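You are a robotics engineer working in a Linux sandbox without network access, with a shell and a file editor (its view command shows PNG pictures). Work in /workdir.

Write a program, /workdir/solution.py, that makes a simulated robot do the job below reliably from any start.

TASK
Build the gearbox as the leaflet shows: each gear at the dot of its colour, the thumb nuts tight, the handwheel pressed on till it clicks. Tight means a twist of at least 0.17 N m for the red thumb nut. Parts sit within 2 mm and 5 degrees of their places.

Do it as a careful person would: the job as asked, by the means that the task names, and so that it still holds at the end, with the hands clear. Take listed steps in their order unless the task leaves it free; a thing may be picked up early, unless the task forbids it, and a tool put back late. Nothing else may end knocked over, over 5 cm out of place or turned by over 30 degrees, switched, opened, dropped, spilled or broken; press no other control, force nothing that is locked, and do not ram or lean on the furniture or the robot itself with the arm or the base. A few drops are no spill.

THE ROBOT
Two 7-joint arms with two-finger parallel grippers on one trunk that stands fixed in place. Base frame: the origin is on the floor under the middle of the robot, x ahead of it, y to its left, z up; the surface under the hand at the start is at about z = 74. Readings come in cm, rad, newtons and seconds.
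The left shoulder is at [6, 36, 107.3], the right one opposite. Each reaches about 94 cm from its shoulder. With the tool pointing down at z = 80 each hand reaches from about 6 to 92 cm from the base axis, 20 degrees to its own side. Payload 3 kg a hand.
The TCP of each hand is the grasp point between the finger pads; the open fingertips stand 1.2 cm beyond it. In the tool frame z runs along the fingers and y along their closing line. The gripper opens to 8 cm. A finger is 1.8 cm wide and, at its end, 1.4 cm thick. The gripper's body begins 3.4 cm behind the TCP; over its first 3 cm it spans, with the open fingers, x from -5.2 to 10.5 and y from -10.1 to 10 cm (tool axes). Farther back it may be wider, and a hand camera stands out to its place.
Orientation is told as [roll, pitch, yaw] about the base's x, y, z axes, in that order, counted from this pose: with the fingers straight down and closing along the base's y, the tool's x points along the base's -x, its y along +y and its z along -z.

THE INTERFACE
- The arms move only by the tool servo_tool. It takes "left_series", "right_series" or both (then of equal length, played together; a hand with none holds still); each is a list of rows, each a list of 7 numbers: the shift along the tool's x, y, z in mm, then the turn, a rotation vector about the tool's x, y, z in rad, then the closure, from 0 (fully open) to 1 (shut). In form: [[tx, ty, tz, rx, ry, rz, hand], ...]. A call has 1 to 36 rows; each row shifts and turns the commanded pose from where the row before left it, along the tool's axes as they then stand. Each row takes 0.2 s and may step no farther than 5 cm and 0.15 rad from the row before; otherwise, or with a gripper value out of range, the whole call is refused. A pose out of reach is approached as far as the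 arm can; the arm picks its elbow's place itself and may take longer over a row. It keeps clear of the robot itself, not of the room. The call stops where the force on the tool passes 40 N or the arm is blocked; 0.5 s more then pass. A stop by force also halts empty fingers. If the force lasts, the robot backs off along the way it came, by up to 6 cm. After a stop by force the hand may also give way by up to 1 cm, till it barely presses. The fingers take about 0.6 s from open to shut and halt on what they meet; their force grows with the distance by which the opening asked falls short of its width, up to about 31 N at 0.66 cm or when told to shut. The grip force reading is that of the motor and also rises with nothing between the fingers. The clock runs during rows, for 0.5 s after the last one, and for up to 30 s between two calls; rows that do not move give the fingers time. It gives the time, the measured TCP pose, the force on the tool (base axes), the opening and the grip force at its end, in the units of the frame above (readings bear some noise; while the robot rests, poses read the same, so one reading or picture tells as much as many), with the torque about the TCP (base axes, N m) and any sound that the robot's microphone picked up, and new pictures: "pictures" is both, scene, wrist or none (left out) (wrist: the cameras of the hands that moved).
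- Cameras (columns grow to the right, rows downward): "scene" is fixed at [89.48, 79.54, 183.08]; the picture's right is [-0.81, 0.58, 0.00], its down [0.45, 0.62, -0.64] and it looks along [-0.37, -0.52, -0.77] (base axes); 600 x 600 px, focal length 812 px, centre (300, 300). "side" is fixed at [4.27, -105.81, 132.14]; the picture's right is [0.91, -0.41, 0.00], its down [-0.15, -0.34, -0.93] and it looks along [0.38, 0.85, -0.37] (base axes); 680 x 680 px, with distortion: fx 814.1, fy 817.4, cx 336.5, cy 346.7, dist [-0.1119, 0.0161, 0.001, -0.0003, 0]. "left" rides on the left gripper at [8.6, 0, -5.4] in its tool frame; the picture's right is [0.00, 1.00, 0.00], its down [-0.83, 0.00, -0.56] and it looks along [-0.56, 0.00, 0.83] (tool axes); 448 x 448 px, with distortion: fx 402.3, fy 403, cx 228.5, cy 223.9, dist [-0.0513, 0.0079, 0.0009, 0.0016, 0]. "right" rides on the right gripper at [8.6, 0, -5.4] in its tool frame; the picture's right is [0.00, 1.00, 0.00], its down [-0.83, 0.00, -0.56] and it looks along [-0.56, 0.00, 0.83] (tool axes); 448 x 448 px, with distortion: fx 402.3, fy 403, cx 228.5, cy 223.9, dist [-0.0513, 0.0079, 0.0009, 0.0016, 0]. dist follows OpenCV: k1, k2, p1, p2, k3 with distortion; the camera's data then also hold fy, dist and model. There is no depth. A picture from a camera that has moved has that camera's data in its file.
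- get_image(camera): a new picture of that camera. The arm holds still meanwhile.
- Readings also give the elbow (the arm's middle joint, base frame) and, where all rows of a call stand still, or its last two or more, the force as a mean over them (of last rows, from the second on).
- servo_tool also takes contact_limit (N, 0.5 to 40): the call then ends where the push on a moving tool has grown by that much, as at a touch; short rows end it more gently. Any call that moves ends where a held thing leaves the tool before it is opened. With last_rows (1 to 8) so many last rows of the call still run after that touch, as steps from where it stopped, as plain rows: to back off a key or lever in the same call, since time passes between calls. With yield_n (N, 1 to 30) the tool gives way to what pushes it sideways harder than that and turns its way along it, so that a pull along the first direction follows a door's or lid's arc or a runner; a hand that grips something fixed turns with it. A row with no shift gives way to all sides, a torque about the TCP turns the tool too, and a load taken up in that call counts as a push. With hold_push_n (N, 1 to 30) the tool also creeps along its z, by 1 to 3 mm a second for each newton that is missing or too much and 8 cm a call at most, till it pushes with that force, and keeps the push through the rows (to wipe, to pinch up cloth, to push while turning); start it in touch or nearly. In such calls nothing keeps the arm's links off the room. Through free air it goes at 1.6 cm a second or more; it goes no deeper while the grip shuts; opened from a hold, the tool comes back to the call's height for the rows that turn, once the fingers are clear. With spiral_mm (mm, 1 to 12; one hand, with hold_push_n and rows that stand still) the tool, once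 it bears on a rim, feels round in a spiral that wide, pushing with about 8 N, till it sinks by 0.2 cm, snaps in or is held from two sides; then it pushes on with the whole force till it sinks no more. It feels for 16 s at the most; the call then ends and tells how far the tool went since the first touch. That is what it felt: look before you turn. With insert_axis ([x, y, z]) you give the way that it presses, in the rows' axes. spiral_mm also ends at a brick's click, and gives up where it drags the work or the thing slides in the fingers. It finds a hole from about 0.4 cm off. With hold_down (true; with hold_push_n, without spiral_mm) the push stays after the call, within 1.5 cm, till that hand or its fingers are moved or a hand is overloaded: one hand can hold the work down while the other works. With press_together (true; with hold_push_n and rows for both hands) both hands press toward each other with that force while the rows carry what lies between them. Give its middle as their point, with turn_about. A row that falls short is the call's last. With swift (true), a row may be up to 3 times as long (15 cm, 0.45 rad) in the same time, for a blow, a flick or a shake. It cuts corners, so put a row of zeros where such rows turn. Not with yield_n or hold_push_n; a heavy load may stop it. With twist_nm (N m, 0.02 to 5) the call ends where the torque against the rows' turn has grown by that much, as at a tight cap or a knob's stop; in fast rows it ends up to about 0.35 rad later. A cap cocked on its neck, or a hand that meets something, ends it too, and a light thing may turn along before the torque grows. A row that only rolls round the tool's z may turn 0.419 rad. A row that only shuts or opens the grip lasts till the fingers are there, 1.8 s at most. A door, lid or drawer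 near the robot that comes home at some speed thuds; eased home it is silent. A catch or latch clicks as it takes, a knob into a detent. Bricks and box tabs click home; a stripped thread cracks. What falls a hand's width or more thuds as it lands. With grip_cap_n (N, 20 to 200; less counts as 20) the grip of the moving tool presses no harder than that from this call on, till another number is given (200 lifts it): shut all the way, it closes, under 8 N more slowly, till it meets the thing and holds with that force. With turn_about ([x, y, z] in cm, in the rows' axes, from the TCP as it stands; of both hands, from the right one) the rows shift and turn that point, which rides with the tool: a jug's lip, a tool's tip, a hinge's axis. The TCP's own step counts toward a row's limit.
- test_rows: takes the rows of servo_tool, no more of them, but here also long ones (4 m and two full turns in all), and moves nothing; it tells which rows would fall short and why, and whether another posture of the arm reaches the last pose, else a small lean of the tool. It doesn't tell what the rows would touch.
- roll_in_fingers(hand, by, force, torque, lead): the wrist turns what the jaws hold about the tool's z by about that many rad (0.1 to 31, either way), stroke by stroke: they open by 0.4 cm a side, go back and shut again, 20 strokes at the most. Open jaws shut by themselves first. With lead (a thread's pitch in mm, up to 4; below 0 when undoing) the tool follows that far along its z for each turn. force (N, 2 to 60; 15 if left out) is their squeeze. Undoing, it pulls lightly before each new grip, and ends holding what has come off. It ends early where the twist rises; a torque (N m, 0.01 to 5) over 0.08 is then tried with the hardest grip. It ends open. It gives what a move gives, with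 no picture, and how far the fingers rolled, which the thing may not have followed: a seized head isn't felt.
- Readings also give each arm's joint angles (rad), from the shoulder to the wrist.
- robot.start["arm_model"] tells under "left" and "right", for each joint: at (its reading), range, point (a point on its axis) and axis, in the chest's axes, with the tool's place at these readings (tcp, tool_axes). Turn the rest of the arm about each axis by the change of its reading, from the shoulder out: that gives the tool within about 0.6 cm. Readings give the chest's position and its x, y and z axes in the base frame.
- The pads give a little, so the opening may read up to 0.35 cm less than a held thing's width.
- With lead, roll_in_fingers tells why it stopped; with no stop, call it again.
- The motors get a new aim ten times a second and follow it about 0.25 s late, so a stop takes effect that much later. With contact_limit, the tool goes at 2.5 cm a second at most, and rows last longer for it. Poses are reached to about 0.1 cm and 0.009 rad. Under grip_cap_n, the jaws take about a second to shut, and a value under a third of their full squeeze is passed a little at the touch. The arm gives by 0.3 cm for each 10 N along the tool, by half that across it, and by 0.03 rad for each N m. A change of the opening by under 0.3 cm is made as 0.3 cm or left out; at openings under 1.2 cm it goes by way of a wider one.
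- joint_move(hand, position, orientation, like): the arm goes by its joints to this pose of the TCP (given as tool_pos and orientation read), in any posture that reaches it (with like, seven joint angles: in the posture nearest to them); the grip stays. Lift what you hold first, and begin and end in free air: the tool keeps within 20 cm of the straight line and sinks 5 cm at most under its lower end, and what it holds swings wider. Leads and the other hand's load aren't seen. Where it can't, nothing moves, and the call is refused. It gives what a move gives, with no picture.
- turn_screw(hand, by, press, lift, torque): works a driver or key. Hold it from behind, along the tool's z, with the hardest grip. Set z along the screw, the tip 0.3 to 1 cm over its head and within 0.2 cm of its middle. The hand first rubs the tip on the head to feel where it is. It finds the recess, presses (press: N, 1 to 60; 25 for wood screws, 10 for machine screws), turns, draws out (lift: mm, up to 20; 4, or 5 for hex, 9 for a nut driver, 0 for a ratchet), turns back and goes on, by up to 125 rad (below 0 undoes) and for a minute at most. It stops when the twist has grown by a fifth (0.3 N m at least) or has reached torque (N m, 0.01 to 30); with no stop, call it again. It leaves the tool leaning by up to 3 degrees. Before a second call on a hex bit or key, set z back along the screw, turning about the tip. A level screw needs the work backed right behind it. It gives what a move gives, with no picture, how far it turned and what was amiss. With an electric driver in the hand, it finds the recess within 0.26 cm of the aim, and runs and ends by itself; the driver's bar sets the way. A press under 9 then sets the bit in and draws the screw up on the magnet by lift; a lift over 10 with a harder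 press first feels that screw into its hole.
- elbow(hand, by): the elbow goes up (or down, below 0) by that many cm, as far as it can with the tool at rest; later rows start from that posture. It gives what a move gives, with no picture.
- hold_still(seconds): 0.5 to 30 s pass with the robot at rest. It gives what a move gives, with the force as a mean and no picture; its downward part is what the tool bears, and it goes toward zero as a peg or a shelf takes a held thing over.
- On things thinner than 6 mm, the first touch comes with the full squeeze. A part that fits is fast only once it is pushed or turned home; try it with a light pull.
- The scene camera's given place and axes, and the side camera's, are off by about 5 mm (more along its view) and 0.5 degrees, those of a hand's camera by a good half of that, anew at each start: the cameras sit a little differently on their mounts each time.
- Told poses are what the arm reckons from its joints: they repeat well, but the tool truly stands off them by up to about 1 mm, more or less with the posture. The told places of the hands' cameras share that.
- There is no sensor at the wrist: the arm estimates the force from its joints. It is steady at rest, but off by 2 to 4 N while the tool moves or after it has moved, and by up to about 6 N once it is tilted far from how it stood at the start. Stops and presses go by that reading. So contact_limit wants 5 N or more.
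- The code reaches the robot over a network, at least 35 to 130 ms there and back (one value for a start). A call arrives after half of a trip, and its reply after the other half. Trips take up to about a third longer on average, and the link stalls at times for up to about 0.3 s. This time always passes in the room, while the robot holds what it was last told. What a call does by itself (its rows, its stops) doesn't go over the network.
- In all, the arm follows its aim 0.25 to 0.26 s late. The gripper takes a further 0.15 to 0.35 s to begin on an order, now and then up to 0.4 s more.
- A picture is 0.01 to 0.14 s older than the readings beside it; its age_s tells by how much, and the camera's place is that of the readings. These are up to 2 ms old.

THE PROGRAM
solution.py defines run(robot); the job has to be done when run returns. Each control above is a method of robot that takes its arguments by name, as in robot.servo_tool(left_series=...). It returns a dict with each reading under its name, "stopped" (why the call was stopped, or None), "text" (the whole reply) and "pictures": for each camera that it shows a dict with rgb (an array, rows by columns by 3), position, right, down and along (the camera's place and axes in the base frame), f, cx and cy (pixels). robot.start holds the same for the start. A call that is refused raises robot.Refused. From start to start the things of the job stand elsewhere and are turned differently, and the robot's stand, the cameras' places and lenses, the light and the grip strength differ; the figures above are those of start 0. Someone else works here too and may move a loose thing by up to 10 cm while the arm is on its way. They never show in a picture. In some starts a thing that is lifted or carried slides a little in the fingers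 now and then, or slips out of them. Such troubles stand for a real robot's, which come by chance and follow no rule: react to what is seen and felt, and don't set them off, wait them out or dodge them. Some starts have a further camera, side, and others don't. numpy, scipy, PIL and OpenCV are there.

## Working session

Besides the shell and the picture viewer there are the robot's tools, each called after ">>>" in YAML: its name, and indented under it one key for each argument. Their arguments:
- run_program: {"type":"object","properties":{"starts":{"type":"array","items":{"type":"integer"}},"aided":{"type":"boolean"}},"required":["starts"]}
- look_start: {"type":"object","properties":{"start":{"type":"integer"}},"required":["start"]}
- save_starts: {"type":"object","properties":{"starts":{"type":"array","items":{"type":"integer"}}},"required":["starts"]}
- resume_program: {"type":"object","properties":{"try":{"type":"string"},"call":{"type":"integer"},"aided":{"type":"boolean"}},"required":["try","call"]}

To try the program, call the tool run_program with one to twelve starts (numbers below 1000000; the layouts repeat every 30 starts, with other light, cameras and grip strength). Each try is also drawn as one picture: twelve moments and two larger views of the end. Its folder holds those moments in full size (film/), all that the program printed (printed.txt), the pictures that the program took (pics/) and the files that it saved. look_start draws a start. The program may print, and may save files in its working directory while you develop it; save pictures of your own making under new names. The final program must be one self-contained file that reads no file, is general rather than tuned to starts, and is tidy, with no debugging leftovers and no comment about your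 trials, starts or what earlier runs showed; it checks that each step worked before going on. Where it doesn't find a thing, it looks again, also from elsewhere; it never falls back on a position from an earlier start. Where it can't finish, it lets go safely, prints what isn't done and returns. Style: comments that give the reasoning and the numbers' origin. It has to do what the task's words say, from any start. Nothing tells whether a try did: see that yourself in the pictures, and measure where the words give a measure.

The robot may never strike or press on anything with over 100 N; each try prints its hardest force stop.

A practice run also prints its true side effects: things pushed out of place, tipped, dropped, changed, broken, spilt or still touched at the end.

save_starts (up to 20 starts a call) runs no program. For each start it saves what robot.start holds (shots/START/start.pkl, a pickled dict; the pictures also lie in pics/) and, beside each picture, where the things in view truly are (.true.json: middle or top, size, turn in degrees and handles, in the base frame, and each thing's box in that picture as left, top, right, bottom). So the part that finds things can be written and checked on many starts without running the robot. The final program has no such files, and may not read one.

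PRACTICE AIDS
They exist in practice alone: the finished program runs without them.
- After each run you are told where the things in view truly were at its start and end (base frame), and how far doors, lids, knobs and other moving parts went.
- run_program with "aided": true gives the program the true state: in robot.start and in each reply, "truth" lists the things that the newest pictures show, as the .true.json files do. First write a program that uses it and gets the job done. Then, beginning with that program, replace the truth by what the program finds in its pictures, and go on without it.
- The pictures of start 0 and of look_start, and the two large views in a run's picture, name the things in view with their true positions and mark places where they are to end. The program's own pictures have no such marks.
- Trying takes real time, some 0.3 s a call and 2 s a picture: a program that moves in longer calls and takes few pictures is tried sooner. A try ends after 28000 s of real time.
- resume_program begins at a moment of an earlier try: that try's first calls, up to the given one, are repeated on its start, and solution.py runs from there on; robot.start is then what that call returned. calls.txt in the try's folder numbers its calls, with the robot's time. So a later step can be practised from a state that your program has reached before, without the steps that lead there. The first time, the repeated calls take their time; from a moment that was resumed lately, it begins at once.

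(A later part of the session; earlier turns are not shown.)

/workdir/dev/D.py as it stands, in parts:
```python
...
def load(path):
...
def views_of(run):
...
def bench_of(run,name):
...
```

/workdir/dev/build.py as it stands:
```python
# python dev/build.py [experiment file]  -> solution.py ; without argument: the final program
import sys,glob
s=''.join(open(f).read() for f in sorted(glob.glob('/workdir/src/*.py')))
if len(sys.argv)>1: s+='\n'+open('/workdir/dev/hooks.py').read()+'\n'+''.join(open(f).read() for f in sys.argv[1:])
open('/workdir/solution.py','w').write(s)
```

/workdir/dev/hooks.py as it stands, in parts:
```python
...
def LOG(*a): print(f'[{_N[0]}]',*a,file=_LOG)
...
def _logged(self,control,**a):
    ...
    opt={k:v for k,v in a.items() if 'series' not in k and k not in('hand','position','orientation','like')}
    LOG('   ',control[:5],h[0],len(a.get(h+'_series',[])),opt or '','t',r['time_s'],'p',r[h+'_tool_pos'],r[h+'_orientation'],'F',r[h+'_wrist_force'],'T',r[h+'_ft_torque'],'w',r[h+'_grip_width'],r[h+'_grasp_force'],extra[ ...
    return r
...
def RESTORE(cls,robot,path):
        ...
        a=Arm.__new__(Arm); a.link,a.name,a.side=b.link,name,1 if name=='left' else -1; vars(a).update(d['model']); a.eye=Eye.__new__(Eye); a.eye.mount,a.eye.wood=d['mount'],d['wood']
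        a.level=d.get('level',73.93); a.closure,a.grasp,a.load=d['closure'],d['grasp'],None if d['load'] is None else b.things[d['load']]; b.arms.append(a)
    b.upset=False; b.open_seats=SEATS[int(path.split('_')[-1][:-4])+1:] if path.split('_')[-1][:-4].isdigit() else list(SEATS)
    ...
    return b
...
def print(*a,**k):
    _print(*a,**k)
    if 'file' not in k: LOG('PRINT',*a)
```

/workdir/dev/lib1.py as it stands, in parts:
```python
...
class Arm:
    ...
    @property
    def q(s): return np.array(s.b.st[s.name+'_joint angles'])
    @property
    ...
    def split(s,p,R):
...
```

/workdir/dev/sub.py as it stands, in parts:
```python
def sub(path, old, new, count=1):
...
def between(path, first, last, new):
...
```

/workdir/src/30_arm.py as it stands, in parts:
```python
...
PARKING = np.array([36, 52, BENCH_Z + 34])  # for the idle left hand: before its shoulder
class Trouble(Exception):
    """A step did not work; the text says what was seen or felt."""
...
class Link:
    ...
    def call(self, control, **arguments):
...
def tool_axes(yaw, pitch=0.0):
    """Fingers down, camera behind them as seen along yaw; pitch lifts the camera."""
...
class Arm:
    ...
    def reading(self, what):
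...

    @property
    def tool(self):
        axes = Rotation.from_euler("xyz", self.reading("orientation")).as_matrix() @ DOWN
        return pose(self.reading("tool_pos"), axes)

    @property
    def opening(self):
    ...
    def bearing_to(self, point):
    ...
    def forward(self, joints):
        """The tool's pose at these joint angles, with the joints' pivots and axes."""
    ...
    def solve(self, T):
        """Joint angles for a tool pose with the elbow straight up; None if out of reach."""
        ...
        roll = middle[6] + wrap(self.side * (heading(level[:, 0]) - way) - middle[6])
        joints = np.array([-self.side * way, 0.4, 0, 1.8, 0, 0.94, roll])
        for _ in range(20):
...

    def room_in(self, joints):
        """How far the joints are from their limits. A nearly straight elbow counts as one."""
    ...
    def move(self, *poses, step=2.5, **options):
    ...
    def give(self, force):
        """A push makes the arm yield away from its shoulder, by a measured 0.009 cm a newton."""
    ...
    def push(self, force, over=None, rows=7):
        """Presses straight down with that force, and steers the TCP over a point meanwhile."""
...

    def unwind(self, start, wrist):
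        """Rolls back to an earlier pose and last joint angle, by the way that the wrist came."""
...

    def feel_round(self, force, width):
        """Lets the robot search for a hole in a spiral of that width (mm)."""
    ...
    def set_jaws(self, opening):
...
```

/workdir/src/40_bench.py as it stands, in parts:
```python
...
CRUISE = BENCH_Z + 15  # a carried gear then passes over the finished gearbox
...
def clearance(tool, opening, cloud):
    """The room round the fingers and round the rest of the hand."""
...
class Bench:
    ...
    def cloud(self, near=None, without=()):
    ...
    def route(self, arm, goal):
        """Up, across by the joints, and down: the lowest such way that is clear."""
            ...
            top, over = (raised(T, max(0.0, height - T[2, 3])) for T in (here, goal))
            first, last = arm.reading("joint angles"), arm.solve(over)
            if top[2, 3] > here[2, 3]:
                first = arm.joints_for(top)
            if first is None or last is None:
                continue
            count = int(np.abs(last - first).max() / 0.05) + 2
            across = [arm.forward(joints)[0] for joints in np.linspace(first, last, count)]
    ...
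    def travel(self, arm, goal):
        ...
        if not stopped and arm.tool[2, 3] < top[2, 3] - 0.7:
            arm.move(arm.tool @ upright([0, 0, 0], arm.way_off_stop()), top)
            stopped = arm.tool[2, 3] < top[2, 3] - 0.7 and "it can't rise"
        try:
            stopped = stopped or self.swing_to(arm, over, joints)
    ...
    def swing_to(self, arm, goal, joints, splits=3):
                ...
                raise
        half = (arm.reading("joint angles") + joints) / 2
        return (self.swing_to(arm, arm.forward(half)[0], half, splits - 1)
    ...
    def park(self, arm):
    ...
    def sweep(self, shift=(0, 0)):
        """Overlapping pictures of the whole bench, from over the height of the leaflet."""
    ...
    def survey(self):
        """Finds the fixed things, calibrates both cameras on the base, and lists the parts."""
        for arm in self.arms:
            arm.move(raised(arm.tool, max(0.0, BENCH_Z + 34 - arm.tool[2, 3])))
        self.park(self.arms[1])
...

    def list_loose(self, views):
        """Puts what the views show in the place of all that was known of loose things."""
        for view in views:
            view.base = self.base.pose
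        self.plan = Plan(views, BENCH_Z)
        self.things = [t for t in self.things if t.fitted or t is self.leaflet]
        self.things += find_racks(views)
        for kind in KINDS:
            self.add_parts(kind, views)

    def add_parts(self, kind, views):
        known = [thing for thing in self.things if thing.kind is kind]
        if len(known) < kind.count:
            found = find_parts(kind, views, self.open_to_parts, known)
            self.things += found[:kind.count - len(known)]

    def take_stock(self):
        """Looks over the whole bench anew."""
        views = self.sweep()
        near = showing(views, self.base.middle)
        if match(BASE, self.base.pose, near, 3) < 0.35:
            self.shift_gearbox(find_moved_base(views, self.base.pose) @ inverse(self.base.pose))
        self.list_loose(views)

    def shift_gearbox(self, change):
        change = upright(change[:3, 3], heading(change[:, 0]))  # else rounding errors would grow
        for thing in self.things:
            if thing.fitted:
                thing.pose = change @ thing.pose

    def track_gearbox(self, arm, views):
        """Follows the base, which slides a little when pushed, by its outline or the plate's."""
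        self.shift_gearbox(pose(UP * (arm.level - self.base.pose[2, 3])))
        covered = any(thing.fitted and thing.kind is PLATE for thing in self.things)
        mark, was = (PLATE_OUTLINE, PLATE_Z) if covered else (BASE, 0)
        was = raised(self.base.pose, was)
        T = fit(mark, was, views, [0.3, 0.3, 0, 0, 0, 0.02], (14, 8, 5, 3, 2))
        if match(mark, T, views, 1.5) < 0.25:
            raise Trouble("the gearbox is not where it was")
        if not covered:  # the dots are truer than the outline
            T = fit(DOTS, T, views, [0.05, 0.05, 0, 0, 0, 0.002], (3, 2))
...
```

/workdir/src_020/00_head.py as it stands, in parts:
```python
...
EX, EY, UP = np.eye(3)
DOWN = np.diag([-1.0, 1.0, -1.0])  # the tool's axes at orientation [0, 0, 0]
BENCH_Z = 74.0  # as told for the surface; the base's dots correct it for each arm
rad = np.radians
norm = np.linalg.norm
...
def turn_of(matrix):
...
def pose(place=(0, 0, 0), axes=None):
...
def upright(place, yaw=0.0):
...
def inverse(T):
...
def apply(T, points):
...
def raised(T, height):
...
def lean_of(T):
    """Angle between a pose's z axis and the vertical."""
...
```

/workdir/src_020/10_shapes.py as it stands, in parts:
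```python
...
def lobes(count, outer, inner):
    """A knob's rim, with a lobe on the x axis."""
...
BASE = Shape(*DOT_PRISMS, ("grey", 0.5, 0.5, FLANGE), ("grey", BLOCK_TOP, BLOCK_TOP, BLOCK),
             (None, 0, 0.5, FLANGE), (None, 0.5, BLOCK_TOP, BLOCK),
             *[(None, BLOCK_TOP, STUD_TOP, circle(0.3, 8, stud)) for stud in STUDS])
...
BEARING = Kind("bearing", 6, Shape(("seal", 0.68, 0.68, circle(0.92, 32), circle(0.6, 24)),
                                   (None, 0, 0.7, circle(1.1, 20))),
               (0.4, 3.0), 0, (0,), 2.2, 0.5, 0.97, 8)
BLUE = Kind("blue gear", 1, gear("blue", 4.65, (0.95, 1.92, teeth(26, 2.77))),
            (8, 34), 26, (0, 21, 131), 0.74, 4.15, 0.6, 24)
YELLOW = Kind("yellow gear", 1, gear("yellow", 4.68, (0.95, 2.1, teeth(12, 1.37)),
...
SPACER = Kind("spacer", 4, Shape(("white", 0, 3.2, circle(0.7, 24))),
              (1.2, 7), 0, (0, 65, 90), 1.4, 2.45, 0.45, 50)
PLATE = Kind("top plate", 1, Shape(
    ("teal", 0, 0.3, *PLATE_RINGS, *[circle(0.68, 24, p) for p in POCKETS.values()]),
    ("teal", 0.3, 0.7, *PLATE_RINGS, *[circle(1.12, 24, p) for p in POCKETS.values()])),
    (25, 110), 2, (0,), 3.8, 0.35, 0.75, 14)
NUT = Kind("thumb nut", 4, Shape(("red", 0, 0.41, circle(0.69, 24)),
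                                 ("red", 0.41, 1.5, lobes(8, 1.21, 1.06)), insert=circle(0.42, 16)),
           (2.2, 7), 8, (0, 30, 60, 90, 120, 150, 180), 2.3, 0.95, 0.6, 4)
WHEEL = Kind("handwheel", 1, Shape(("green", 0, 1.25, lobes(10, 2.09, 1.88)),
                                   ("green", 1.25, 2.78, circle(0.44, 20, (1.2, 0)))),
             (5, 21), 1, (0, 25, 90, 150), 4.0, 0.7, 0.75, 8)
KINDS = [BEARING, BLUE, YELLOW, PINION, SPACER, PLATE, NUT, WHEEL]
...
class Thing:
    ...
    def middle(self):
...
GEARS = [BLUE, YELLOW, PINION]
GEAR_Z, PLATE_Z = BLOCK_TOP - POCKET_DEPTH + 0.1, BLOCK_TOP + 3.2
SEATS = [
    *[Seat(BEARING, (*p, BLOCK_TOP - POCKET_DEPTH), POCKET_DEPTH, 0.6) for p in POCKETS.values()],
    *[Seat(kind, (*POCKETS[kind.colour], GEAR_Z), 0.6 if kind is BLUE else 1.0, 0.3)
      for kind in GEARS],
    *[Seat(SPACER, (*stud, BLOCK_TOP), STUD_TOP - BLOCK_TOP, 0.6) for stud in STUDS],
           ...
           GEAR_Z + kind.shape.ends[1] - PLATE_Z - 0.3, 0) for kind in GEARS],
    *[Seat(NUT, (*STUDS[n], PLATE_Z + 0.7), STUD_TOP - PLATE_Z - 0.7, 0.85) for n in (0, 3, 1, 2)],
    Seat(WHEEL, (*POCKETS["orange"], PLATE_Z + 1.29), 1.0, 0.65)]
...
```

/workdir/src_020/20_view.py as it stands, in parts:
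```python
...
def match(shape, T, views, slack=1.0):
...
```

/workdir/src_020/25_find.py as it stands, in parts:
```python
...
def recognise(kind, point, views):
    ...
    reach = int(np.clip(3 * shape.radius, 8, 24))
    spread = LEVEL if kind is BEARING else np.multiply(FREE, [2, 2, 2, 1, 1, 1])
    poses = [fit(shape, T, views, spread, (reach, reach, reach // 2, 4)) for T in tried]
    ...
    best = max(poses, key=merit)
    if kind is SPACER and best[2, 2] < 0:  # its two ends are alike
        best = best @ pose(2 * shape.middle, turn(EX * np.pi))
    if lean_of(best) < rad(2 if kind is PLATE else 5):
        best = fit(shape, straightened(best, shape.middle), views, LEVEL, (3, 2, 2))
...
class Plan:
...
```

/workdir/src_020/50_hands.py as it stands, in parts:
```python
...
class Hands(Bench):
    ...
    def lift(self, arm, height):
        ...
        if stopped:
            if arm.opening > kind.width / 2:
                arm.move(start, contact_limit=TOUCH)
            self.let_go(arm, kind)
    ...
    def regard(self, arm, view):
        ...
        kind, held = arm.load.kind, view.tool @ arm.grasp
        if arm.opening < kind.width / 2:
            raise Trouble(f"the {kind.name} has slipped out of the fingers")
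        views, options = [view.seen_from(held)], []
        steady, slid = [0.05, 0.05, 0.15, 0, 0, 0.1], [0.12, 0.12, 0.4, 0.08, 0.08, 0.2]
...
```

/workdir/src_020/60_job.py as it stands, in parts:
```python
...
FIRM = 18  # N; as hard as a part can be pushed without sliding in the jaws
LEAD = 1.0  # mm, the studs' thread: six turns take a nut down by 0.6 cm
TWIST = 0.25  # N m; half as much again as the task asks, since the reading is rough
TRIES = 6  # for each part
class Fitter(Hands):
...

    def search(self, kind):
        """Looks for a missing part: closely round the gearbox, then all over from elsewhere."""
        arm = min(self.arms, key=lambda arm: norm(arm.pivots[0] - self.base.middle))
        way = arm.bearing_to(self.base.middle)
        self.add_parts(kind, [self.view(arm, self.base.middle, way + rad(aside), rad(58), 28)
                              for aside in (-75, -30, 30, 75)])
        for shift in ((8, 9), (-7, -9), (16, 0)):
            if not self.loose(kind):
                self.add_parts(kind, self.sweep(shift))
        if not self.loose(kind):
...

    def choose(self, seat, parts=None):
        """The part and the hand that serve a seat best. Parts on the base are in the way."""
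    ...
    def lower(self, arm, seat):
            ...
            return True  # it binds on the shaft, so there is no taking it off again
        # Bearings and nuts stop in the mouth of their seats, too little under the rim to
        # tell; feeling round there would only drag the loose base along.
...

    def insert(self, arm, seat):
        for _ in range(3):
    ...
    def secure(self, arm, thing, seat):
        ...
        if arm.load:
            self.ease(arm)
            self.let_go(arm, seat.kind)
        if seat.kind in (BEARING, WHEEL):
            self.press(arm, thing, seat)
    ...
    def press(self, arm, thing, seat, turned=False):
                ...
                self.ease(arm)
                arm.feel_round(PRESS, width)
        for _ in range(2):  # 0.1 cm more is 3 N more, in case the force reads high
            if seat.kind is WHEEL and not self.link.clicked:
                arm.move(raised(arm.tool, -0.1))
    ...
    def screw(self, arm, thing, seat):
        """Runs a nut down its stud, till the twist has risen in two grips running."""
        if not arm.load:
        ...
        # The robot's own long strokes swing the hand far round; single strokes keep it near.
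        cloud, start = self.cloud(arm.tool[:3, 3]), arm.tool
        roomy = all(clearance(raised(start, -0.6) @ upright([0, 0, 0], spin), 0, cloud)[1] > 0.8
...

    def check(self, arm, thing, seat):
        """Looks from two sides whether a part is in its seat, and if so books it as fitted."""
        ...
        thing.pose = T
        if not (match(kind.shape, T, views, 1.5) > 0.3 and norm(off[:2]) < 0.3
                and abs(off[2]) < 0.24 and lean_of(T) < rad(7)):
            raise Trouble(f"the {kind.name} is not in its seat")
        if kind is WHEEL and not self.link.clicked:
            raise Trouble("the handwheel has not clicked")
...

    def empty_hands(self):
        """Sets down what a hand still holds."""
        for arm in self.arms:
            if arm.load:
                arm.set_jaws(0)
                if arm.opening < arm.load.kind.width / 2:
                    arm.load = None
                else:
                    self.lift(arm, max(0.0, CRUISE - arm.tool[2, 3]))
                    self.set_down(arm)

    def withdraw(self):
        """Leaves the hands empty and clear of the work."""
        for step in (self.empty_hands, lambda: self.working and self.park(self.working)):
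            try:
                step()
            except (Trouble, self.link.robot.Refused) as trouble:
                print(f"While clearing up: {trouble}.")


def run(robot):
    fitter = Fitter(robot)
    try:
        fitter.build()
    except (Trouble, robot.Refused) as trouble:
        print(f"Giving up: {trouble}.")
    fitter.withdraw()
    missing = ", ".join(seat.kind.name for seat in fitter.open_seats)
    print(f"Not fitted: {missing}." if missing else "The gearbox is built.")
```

```bash
cd /workdir && python - <<'E'
exec(open('dev/sub.py').read())
between('30_arm.py','        joints = np.array([-self.side * way','    def room_in','''        joints = self.refine(np.array([-self.side * way, 0.4, 0, 1.8, 0, 0.94, roll]), T)
        return joints if self.room_in(joints) > 0.05 else None

    def refine(self, joints, T):
        """Newton's steps from these joint angles to those of a tool pose (NaN if they fail)."""
        for _ in range(20):
            now, pivots, axes = self.forward(joints)
            miss = np.r_[(T[:3, 3] - now[:3, 3]) / 50, turn_of(T[:3, :3] @ now[:3, :3].T)]
            if np.abs(miss).max() < 2e-4:
                return joints
            slopes = np.vstack([np.cross(axes, now[:3, 3] - pivots).T / 50, axes.T])
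            slopes[:, 2] = 0  # the third joint would lean the elbow
            step = np.linalg.solve(slopes.T @ slopes + 1e-4 * np.eye(7), slopes.T @ miss)
            joints = joints + step * min(1, 0.4 / np.abs(step).max())
        return np.full(7, np.nan)

''')
between('30_arm.py','    def unwind(self','    def feel_round','''    def roll_wrist(self, angle):
        """Rolls the tool till the last joint has that angle, or is just clear of its stop."""
        angle = np.clip(angle, *self.limits[6] + [0.2, -0.2])
        spin = (angle - self.joints[6]) * (self.axes[6] @ self.first_tool[:3, 2])
        self.move(*[self.tool @ upright([0, 0, 0], spin * share) for share in (1 / 3, 2 / 3, 1)])

''')
sub('30_arm.py','''    @property
    def has_lost_load''','''    @property
    def joints(self):
        return self.reading("joint angles")

    @property
    def has_lost_load''')
sub('40_bench.py','''            first, last = arm.reading("joint angles"), arm.solve(over)
            if top[2, 3] > here[2, 3]:
                first = arm.joints_for(top)
            if first is None or last is None:
                continue
''','''            first, last = arm.refine(arm.joints, top), arm.solve(over)
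            if last is None or not arm.room_in(first) > -0.1:
                continue
''')
sub('40_bench.py','''            arm.move(arm.tool @ upright([0, 0, 0], arm.way_off_stop()), top)
            stopped = arm.tool[2, 3] < top[2, 3] - 0.7 and "it can't rise"
''','''            arm.roll_wrist(arm.joints[6])
            stopped = "it can't rise"
''')
sub('40_bench.py','(arm.reading("joint angles") + joints) / 2','(arm.joints + joints) / 2')
sub('40_bench.py','''        for arm in self.arms:
            arm.move(raised(arm.tool, max(0.0, BENCH_Z + 34 - arm.tool[2, 3])))''','''        for arm in self.arms:
            arm.move(raised(arm.tool, max(0.0, PARKING[2] - arm.tool[2, 3])))''')
between('40_bench.py','    def list_loose(self, views):','    def shift_gearbox','''    def list_loose(self, views):
        """Brings the list of loose things up to date with these views."""
        for view in views:
            view.base = self.base.pose
        self.plan = Plan(views, BENCH_Z)

        def still_there(part):
            near = showing(views, part.middle, 3)
            return likeness(part.kind, fit(part.shape, part.pose, near, np.divide(LEVEL, 3),
                                           (4, 3, 2)), near) > LIKELY + 0.1

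        self.things = [thing for thing in self.things if thing.fitted or thing is self.leaflet
                       or thing.kind and still_there(thing)]
        self.things += find_racks(views)
        self.add_parts(views)

    def missing(self, kind):
        return kind.count - sum(thing.kind is kind for thing in self.things)

    def add_parts(self, views):
        for kind in filter(self.missing, KINDS):
            known = [thing for thing in self.things if thing.kind is kind]
            self.things += find_parts(kind, views, self.open_to_parts, known)[:self.missing(kind)]

    def look_round(self, point):
        """Close views of a place from four sides, for what hides or lies oddly there."""
        arm = min(self.arms, key=lambda arm: norm(arm.pivots[0] - point))
        return [self.view(arm, point, arm.bearing_to(point) + rad(aside), rad(58), 28)
                for aside in (-75, -30, 30, 75)]

    def take_stock(self):
        """Looks over the whole bench anew. A part that is missed may be in the gearbox."""
        views = self.sweep()
        near = showing(views, self.base.middle)
        if match(BASE, self.base.pose, near, 3) < 0.35:
            self.shift_gearbox(find_moved_base(views, self.base.pose) @ inverse(self.base.pose))
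        self.list_loose(views)
        if any(map(self.missing, KINDS)):
            self.add_parts(self.look_round(self.base.middle))

''')
# ---- hands
sub('50_hands.py','''        if arm.opening < kind.width / 2:
            raise Trouble(f"the {kind.name} has slipped out of the fingers")
        views, options''','''        if arm.has_lost_load:
            raise Trouble(f"the {kind.name} has slipped out of the fingers")
        views, options''')
sub('50_hands.py','            if arm.opening > kind.width / 2:\n','            if not arm.has_lost_load:\n')
# ---- job
between('60_job.py','    def search(self, kind):','    def choose(self','''    def search(self, kind):
        """Looks for a missing part all over the bench, from other places than before."""
        for shift in ((-7, -9), (8, 9), (16, 0), (-12, 12)):
            self.add_parts(self.sweep(shift))
            if self.loose(kind):
                return
        raise Trouble(f"no {kind.name} is to be seen")

''')
sub('60_job.py','            if arm.opening < kind.width / 2:\n','            if arm.has_lost_load:\n')
between('60_job.py','''        # Bearings and nuts stop in the mouth''','    def insert(self','''        # A bearing stops in the mouth of its pocket, too little under the rim to tell;
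        # feeling round there would only drag the loose base along.
        spirals = {BEARING: (), NUT: (2,)}.get(kind, (2.5, 4))
        return self.sink(arm, raised(goal, rise), seat.home, FIRM if kind is WHEEL else 10, spirals)

''')
sub('60_job.py','''                arm.feel_round(PRESS, width)
''','''                arm.feel_round(PRESS, width)
                arm.push(PRESS, rows=9)
''')
sub('60_job.py','''        self.ease(arm)
        self.back_off(arm, raised(goal, HOVER + 2))
''','''        arm.move(pose(arm.give(PRESS) + UP) @ arm.tool, step=0.35)
        self.back_off(arm, raised(goal, HOVER + 2))
''')
between('60_job.py','        cloud, start = self.cloud(arm.tool[:3, 3]), arm.tool','    def check(self','''        cloud, start, wrist = self.cloud(arm.tool[:3, 3]), arm.tool, arm.joints[6]
        roomy = all(clearance(raised(start, -0.6) @ upright([0, 0, 0], spin), 0, cloud)[1] > 0.8
                    for spin in rad(np.arange(0, 360, 15)))
        turned, rises, hard = 0, 0, False
        while turned < 2 * THREAD and rises < 2:
            # After a rise, the hardest grip: in a light one the pads ride over the lobes.
            by, force = (1.0, 60) if hard else (15 if roomy else STROKE, 15)
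            stopped = self.link.call("roll_in_fingers", hand=arm.name, by=by, force=force,
                                     lead=LEAD, torque=TWIST)["stopped"] or ""
            hard = "torque asked for" in stopped
            turned, rises = turned + by, rises + hard
            arm.set_jaws(NUT.width + JAW_ROOM + 0.2)
            arm.roll_wrist(wrist)
            if stopped and not hard:
                break
            if not roomy:  # many short calls would let the hand wander
                arm.move(raised(start, arm.tool[2, 3] - start[2, 3]))
        self.let_go(arm, NUT)
        if rises < 2:
            raise Trouble(f"turning a nut: {stopped or 'it keeps turning'}")

''')
sub('60_job.py','''"""Runs a nut down its stud, till the twist has risen in two grips running."""''','''"""Runs a nut down its stud, till the twist has risen to TWIST for the second time."""''')
sub('60_job.py','''LEAD = 1.0  # mm, the studs' thread: six turns take a nut down by 0.6 cm
''','''LEAD, THREAD = 1.0, 38  # mm a turn and rad in all: six turns take a nut down by 0.6 cm
''')
between('60_job.py','''        if not (match(kind.shape, T, views, 1.5) > 0.3''','        if kind is WHEEL and not self.link.clicked','''        aside, lean = (0.4, rad(10)) if kind in GEARS else (0.2, rad(7))  # till the plate is on
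        if not (match(kind.shape, T, views, 1.5) > 0.3 and norm(off[:2]) < aside
                and -0.3 < off[2] < 0.15 and lean_of(T) < lean):
            raise Trouble(f"the {kind.name} is not in its seat")
''')
between('60_job.py','    def empty_hands(self):',None,'''    def empty_hands(self):
        """Sets down what a hand still holds. Jaws that lost a part may have shut on a stud."""
        for arm in self.arms:
            if arm.load:
                arm.set_jaws(0)
                if arm.has_lost_load:
                    self.let_go(arm, arm.load.kind)
                else:
                    self.lift(arm, max(0.0, CRUISE - arm.tool[2, 3]))
                    self.set_down(arm)

    def withdraw(self):
        """Leaves the hands empty and clear of the work."""
        for step in (self.empty_hands, lambda: self.working and self.park(self.working)):
            try:
                step()
            except Trouble as trouble:
                print(f"While clearing up: {trouble}.")


def run(robot):
    fitter = Fitter(robot)
    try:
        fitter.build()
    except Exception as trouble:  # whatever it is, the hands must let go safely
        print(f"Giving up: {trouble}.")
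    fitter.withdraw()
    missing = ", ".join(seat.kind.name for seat in fitter.open_seats)
    print(f"Not fitted: {missing}." if missing else "The gearbox is built.")
''')
sub('10_shapes.py','STUD_TOP - PLATE_Z - 0.7, 0.85)','STUD_TOP - PLATE_Z - 0.7, 0.67)')
sub('10_shapes.py','0.74, 4.15, 0.6, 24)','0.74, 4.15, 0.7, 24)',0)
E
grep -n "Refused" src/*.py
```

```text
src/30_arm.py:24:        except self.robot.Refused as refusal:
```

```bash
cd /workdir && python - <<'E'
exec(open('dev/sub.py').read())
between('60_job.py','''        aside, lean = (0.4''','        if kind is WHEEL and not self.link.clicked','''        # Gears stand loosely till the plate is on. The heights read true to 0.05 cm, and
        # only a bearing can stick a little short of its seat.
        if not (match(kind.shape, T, views, 1.5) > 0.3 and lean_of(T) < rad(10)
                and norm(off[:2]) < (0.4 if kind in GEARS else 0.3)
                and -0.3 < off[2] < (0.13 if kind is BEARING else 0.24)):
            raise Trouble(f"the {kind.name} is not in its seat")
''')
between('25_find.py','    spread = LEVEL if kind is BEARING','    if kind is SPACER and best','''
    def spread(T):  # a bearing's thin ring says little about a slight lean
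        return LEVEL if kind is BEARING and T[2, 2] > 0.99 else np.multiply(FREE, [2, 2, 2, 1, 1, 1])

    def merit(T):  # where outlines leave a doubt, it lies in a way that it can rest in
        odd = np.abs(lean_of(T) - rad(kind.leans)).min() > rad(20) and kind is not SPACER
        return likeness(kind, T, views) - 0.05 * (odd or kind is BEARING and T[2, 2] < 0.99)

    poses = [fit(shape, T, views, spread(T), (reach, reach, reach // 2, 4)) for T in tried]
    best = max((polish(kind, T, views, spread(T)) for T in sorted(poses, key=merit)[-2:]), key=merit)
''')
sub('25_find.py','    if lean_of(best) < rad(2 if kind is PLATE else 5):','    if lean_of(best) < rad({PLATE: 2, BEARING: 8}.get(kind, 5)):')
sub('10_shapes.py','(0.4, 3.0), 0, (0,), 2.2','(0.4, 3.0), 0, (0, 30), 2.2')
E
cat dev/D.py | head -60
```

```text
# dataset helpers: exec this
import sys,pickle,glob,time,json; sys.path.insert(0,'dev')
for _f in sorted(glob.glob('src/*.py')): exec(compile(open(_f).read(),_f,'exec'))
from mont import mont
np.set_printoptions(precision=3,suppress=True,linewidth=170); LOG=print
NOM=pose([8.6,0,-5.4],np.array([[0,1,0],[-0.8274,0,-0.5616],[-0.5616,0,0.8274]]).T)
def load(path):
    L=pickle.load(open(path+'/log.pkl','rb')); eyes={}; V=[]; T=None
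    for v in L:
        if v['tag']=='truth': T=v['T']; continue
        tool=pose(v['p'],v['R'])
        if v['hand'] not in eyes: eyes[v['hand']]=Eye(v['pic'],tool); eyes[v['hand']].mount=NOM.copy()
        w=View(eyes[v['hand']],v['pic'],tool,v['w']); w.tag=v['tag']; w.hand=v['hand']; V.append(w)
    for h,e in eyes.items():
        c=np.concatenate([chroma_of(w.rgb)[:330:4,::4].reshape(-1,2) for w in V if w.hand==h])
        c=c[norm(c-WOOD,axis=1)<0.2]; e.wood=np.median(c,0)
    return V,eyes,T
def overlay(view,items,crop=None,sc=3,pad=14):
    P=[view.outline(s,T,c)[0] for s,T in items for c in s.prisms]; P=np.concatenate(P)
    if crop is None and len(P): crop=np.r_[np.maximum(P.min(0)-pad,0),np.minimum(P.max(0)+pad,448)].astype(int)
    if crop is None: crop=(0,0,448,448)
    x0,y0,x1,y1=crop; im=view.rgb[y0:y1,x0:x1,::-1]
    if sc>10: sc=sc/max(im.shape[:2])
    im=cv2.resize(im,None,fx=sc,fy=sc,interpolation=cv2.INTER_CUBIC)
    for p in P: cv2.circle(im,tuple(np.round(((p-[x0,y0]+0.5)*sc-0.5)*16).astype(int)),12,(255,0,255),-1,cv2.LINE_AA,4)
    return im
def plane(view,T,ra,rb,s=80,grid=0.5,gain=1.2):
    A,B=np.meshgrid(np.arange(ra[0],ra[1],1/s),np.arange(rb[1],rb[0],-1/s))
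    uv=view.project(apply(T,np.stack([A,B,0*A],-1))).astype(np.float32)
    im=cv2.remap(view.rgb[:,:,::-1],uv[...,0],uv[...,1],cv2.INTER_CUBIC); im=np.clip(im*gain,0,255).astype(np.uint8)
    if grid:
        for x in np.arange(np.ceil(ra[0]/grid)*grid,ra[1],grid):
            for y in np.arange(np.ceil(rb[0]/grid)*grid,rb[1],grid):
                u,v=int(round((x-ra[0])*s)),int(round((rb[1]-y)*s)); whole=abs(x-round(x))+abs(y-round(y))<1e-6
                cv2.drawMarker(im,(u,v),(255,255,0) if whole else (0,0,0),cv2.MARKER_CROSS,7 if whole else 3)
                if whole and abs(x-np.ceil(ra[0]))<1e-6: cv2.putText(im,'%g'%y,(2,v-3),0,0.4,(255,255,255))
                if whole and abs(y-np.ceil(rb[0]))<1e-6: cv2.putText(im,'%g'%x,(u+2,im.shape[0]-4),0,0.4,(255,255,255))
    return im
def side(view,c,ra,rb,**k):
    d=unit((np.array(c)-view.camera[:3,3])*[1,1,0]); a=np.cross(d,UP); return plane(view,pose(c,np.c_[a,UP,np.cross(a,UP)]),ra,rb,**k)
def resid(shape,T,views,reach=2):
    out=[]
    for v,c in product(views,shape.prisms):
        p,n,_=v.outline(shape,T,c)
        if len(p)>=4:
            o,f=v.edges(c,p,n,reach); out.append(o[f])
    o=np.concatenate(out); return np.round([np.median(o),1.48*np.median(abs(o-np.median(o)))],2)
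DOTS=Shape(*[(c,1.9,1.9,circle(0.45,24,(x,3.6))) for c,x in (('blue',-3.85),('yellow',0),('orange',3.85))])
def calib(V,eyes,T0):
    out={}
    for h in eyes:
        W=[v for v in V if v.hand==h and v.tag=='cal']
        if W: out[h]=fit(DOTS,T0,W,[1,1,1,0,0,0.1],reaches=(16,12,8,5,3,2,2),mount_spread=[.3,.3,.3,.01,.01,.01])
    return out
def tune(make,par,jobs,spread,step=0.04,rounds=3,slack=0.7):
    """jobs: list of [T,views]"""
    def score(par,refit=False):
        s=make(**par); tot=0
        for j in jobs:
            T=fit(s,j[0],j[1],spread,reaches=(3,2,2) if refit else (2,))
```

```bash
cd /workdir && sed -n '/def views_of/,$p' dev/D.py; cat > dev/t_bear.py <<'E'
exec(open('dev/D.py').read())
import re
for s in (3,10,16):
    run=f'020_start{s}'; V={v.n:v for v in views_of(run)}
    for l in open(f'runs/{run}/log.txt'):
        m=re.match(r'\[(\d+)\] INSPECT \w+ bearing \[(.*)\]',l)
        if m:
            n=int(m[1]); p=np.array(m[2].split(),float); vs=[V[k] for k in sorted(V) if k<=n][-2:]
            t=time.time(); T,sc=recognise(BEARING,p+[0.1,-0.1,0.1],vs); print(s,n,(apply(T,BEARING.shape.middle)-p).round(2),'%.0f %.2f %.1fs'%(np.degrees(lean_of(T)),sc,time.time()-t),end=' | ')
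    vs=[V[k] for k in sorted(V) if 'sweep' in V[k].tag][:18]
    for v in vs: v.eye=[w for w in V.values() if w.hand==v.hand][-1].eye
    t=time.time(); P=find_parts(BEARING,vs,lambda p:p[0]<64 or p[1]>20); print('\n  survey',[(round(np.degrees(lean_of(p.pose))),p.middle.round(0).tolist()) for p in P],'%.0fs'%(time.time()-t))
E
python dev/t_bear.py
```

```text
def views_of(run):
    out=[]; f=open(f'runs/{run}/views.pkl','rb')
    while True:
        try: d=pickle.load(f)
        except EOFError: break
        e=Eye.__new__(Eye); e.mount,e.wood=d['mount'],d['wood']
        v=View(e,dict(rgb=d['rgb'],f=d['focal'][0],fy=d['focal'][1],cx=d['centre'][0],cy=d['centre'][1],dist=d['lens']),d['tool'],d['opening'])
        v.n,v.tag,v.hand,v.load,v.grasp=d['n'],d['tag'],d['hand'],d['load'],d['grasp']; v.base=d.get('base'); out.append(v)
    return out
def state_of(run,name):
    st=pickle.load(open(f'runs/{run}/state_{name}.pkl','rb')); L=[]
    for d in st['things']:
        k=KINDS[d['kind']] if d['kind'] is not None else None
        t=Thing(k.shape if k else ([BASE,LEAFLET]+RACKS)[d['shape']],d['pose'],k); vars(t).update({a:v for a,v in d.items() if a not in('kind','shape')}); L.append(t)
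    return L
class _FakeLink:
    pass
def bench_of(run,name):
    st=pickle.load(open(f'runs/{run}/state_{name}.pkl','rb')); b=Fitter.__new__(Fitter); b.things=state_of(run,name); b.link=_FakeLink(); b.link.readings={}
    b.base,b.leaflet=b.things[:2]; b.plan=Plan.__new__(Plan); vars(b.plan).update(pickle.load(open(f'runs/{run}/state_survey.pkl','rb'))['plan']); b.arms=[]; b.working=None
    for nm,d in zip(('left','right'),st['arms']):
        a=Arm.__new__(Arm); a.link,a.name,a.side=b.link,nm,1 if nm=='left' else -1; vars(a).update(d['model']); a.eye=Eye.__new__(Eye); a.eye.mount,a.eye.wood=d['mount'],d['wood']
        a.level=d['level']; a.closure,a.grasp,a.load=0,None,None; b.arms.append(a); b.link.readings[nm+'_grip_width']=3.3
    return b
3 77 [-0. -0. -0.] 0 0.94 0.2s | 3 111 [-0.  0. -0.] 0 0.93 0.2s | 3 142 [-0.01 -0.    0.  ] 0 0.93 0.2s | 3 365 [-0. -0.  0.] 0 0.95 0.2s | 3 402 [-0.01  0.    0.  ] 0 0.92 0.2s | 3 441 [ 0. -0. -0.] 0 0.89 0.2s | 
  survey [(0, [40.0, 24.0, 77.0]), (0, [42.0, 18.0, 77.0]), (0, [39.0, 29.0, 77.0]), (0, [45.0, 25.0, 77.0]), (0, [47.0, 20.0, 77.0]), (0, [44.0, 30.0, 77.0])] 2s
10 77 [-0.    0.    0.01] 0 0.91 0.2s | 10 107 [-0.  0. -0.] 0 0.90 0.2s | 10 139 [-0.  0.  0.] 0 0.92 0.2s | 10 412 [ 0.  0. -0.] 0 0.93 0.2s | 10 448 [0. 0. 0.] 0 0.91 0.2s | 10 482 [ 0.  0. -0.] 0 0.94 0.2s | 
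  survey [(0, [49.0, 27.0, 76.0]), (0, [50.0, 21.0, 76.0]), (0, [45.0, 20.0, 76.0]), (0, [49.0, 32.0, 76.0]), (0, [43.0, 31.0, 76.0]), (0, [44.0, 26.0, 76.0])] 2s
16 77 [-0. -0. -0.] 0 0.92 0.2s | 16 111 [-0.  0. -0.] 0 0.92 0.2s | 16 142 [-0.   -0.    0.01] 0 0.93 0.2s | 16 368 [ 0.01 -0.   -0.  ] 0 0.92 0.2s | 16 408 [ 0. -0.  0.] 0 0.93 0.2s | 16 446 [-0.    0.01 -0.  ] 0 0.87 0.2s | 
  survey [(0, [42.0, 37.0, 76.0]), (0, [47.0, 34.0, 76.0]), (0, [39.0, 33.0, 76.0]), (0, [36.0, 28.0, 76.0]), (0, [44.0, 30.0, 76.0]), (0, [41.0, 25.0, 76.0])] 2s
```

```bash
cd /workdir && python - <<'E'
s=open('dev/hooks.py').read()
s=s.replace("a.level=d.get('level',73.93);","a.barred=[]; a.level=d.get('level',73.93);")
s=s.replace("    if 'file' not in k: LOG('PRINT',*a)","    if 'file' not in k: LOG('PRINT',*a)\n    if str(a[0]).startswith('Giving up'): LOG('   TB',_tb.format_exc()[-1500:])")
open('dev/hooks.py','w').write(s)
s=open('dev/D.py').read(); s=s.replace("a.level=d['level'];","a.barred=[]; a.level=d['level'];"); open('dev/D.py','w').write(s)
E
python dev/build.py dev/x_all.py; cat > dev/t_route.py <<'E'
exec(open('dev/D.py').read())
b=bench_of('020_start21','1'); R=b.arms[1]; L=b.arms[0]
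def put(a,T,j=None):
    j=a.solve(T) if j is None else j
    b.link.readings.update({a.name+'_tool_pos':T[:3,3],a.name+'_orientation':Rotation.from_matrix(T[:3,:3]@DOWN).as_euler('xyz'),a.name+'_joint angles':j})
c,arm,part=b.choose(SEATS[2]); print(c,arm.name,part.middle)
b.working=R; c,arm,part=b.choose(SEATS[2]); print(c,arm.name,part.middle)
T=pose(apply(b.base.pose,[7.8,2.7,6.5]),tool_axes(0.3)); put(R,T)
top,over,j=b.route(R,pose(PARKING*[1,-1,1],tool_axes(0))); print(top[:3,3],over[:3,3])
print(R.limits[6],R.axes[6]@R.first_tool[:3,2],L.axes[6]@L.first_tool[:3,2])
for a in b.arms:
    T=pose([50,0,85],tool_axes(0.3)); put(a,T); got=[]
    a.move=lambda *p,**k: got.extend(p); j0=a.joints.copy(); a.roll_wrist(j0[6]+1.0); print(a.name,(a.solve(got[-1])-j0).round(2))
E
python dev/t_route.py
```

```text
8.456473382055368 left [36.907 41.123 76.344]
8.456473382055368 left [36.907 41.123 76.344]
[61.911  3.705 89.   ] [ 36. -52. 108.]
[-3.648  2.077] 1.000004099992251 -1.0000000850000101
left [ 0.   -0.    0.    0.    0.   -0.    0.89]
right [-0.  0.  0. -0.  0.  0.  1.]
```

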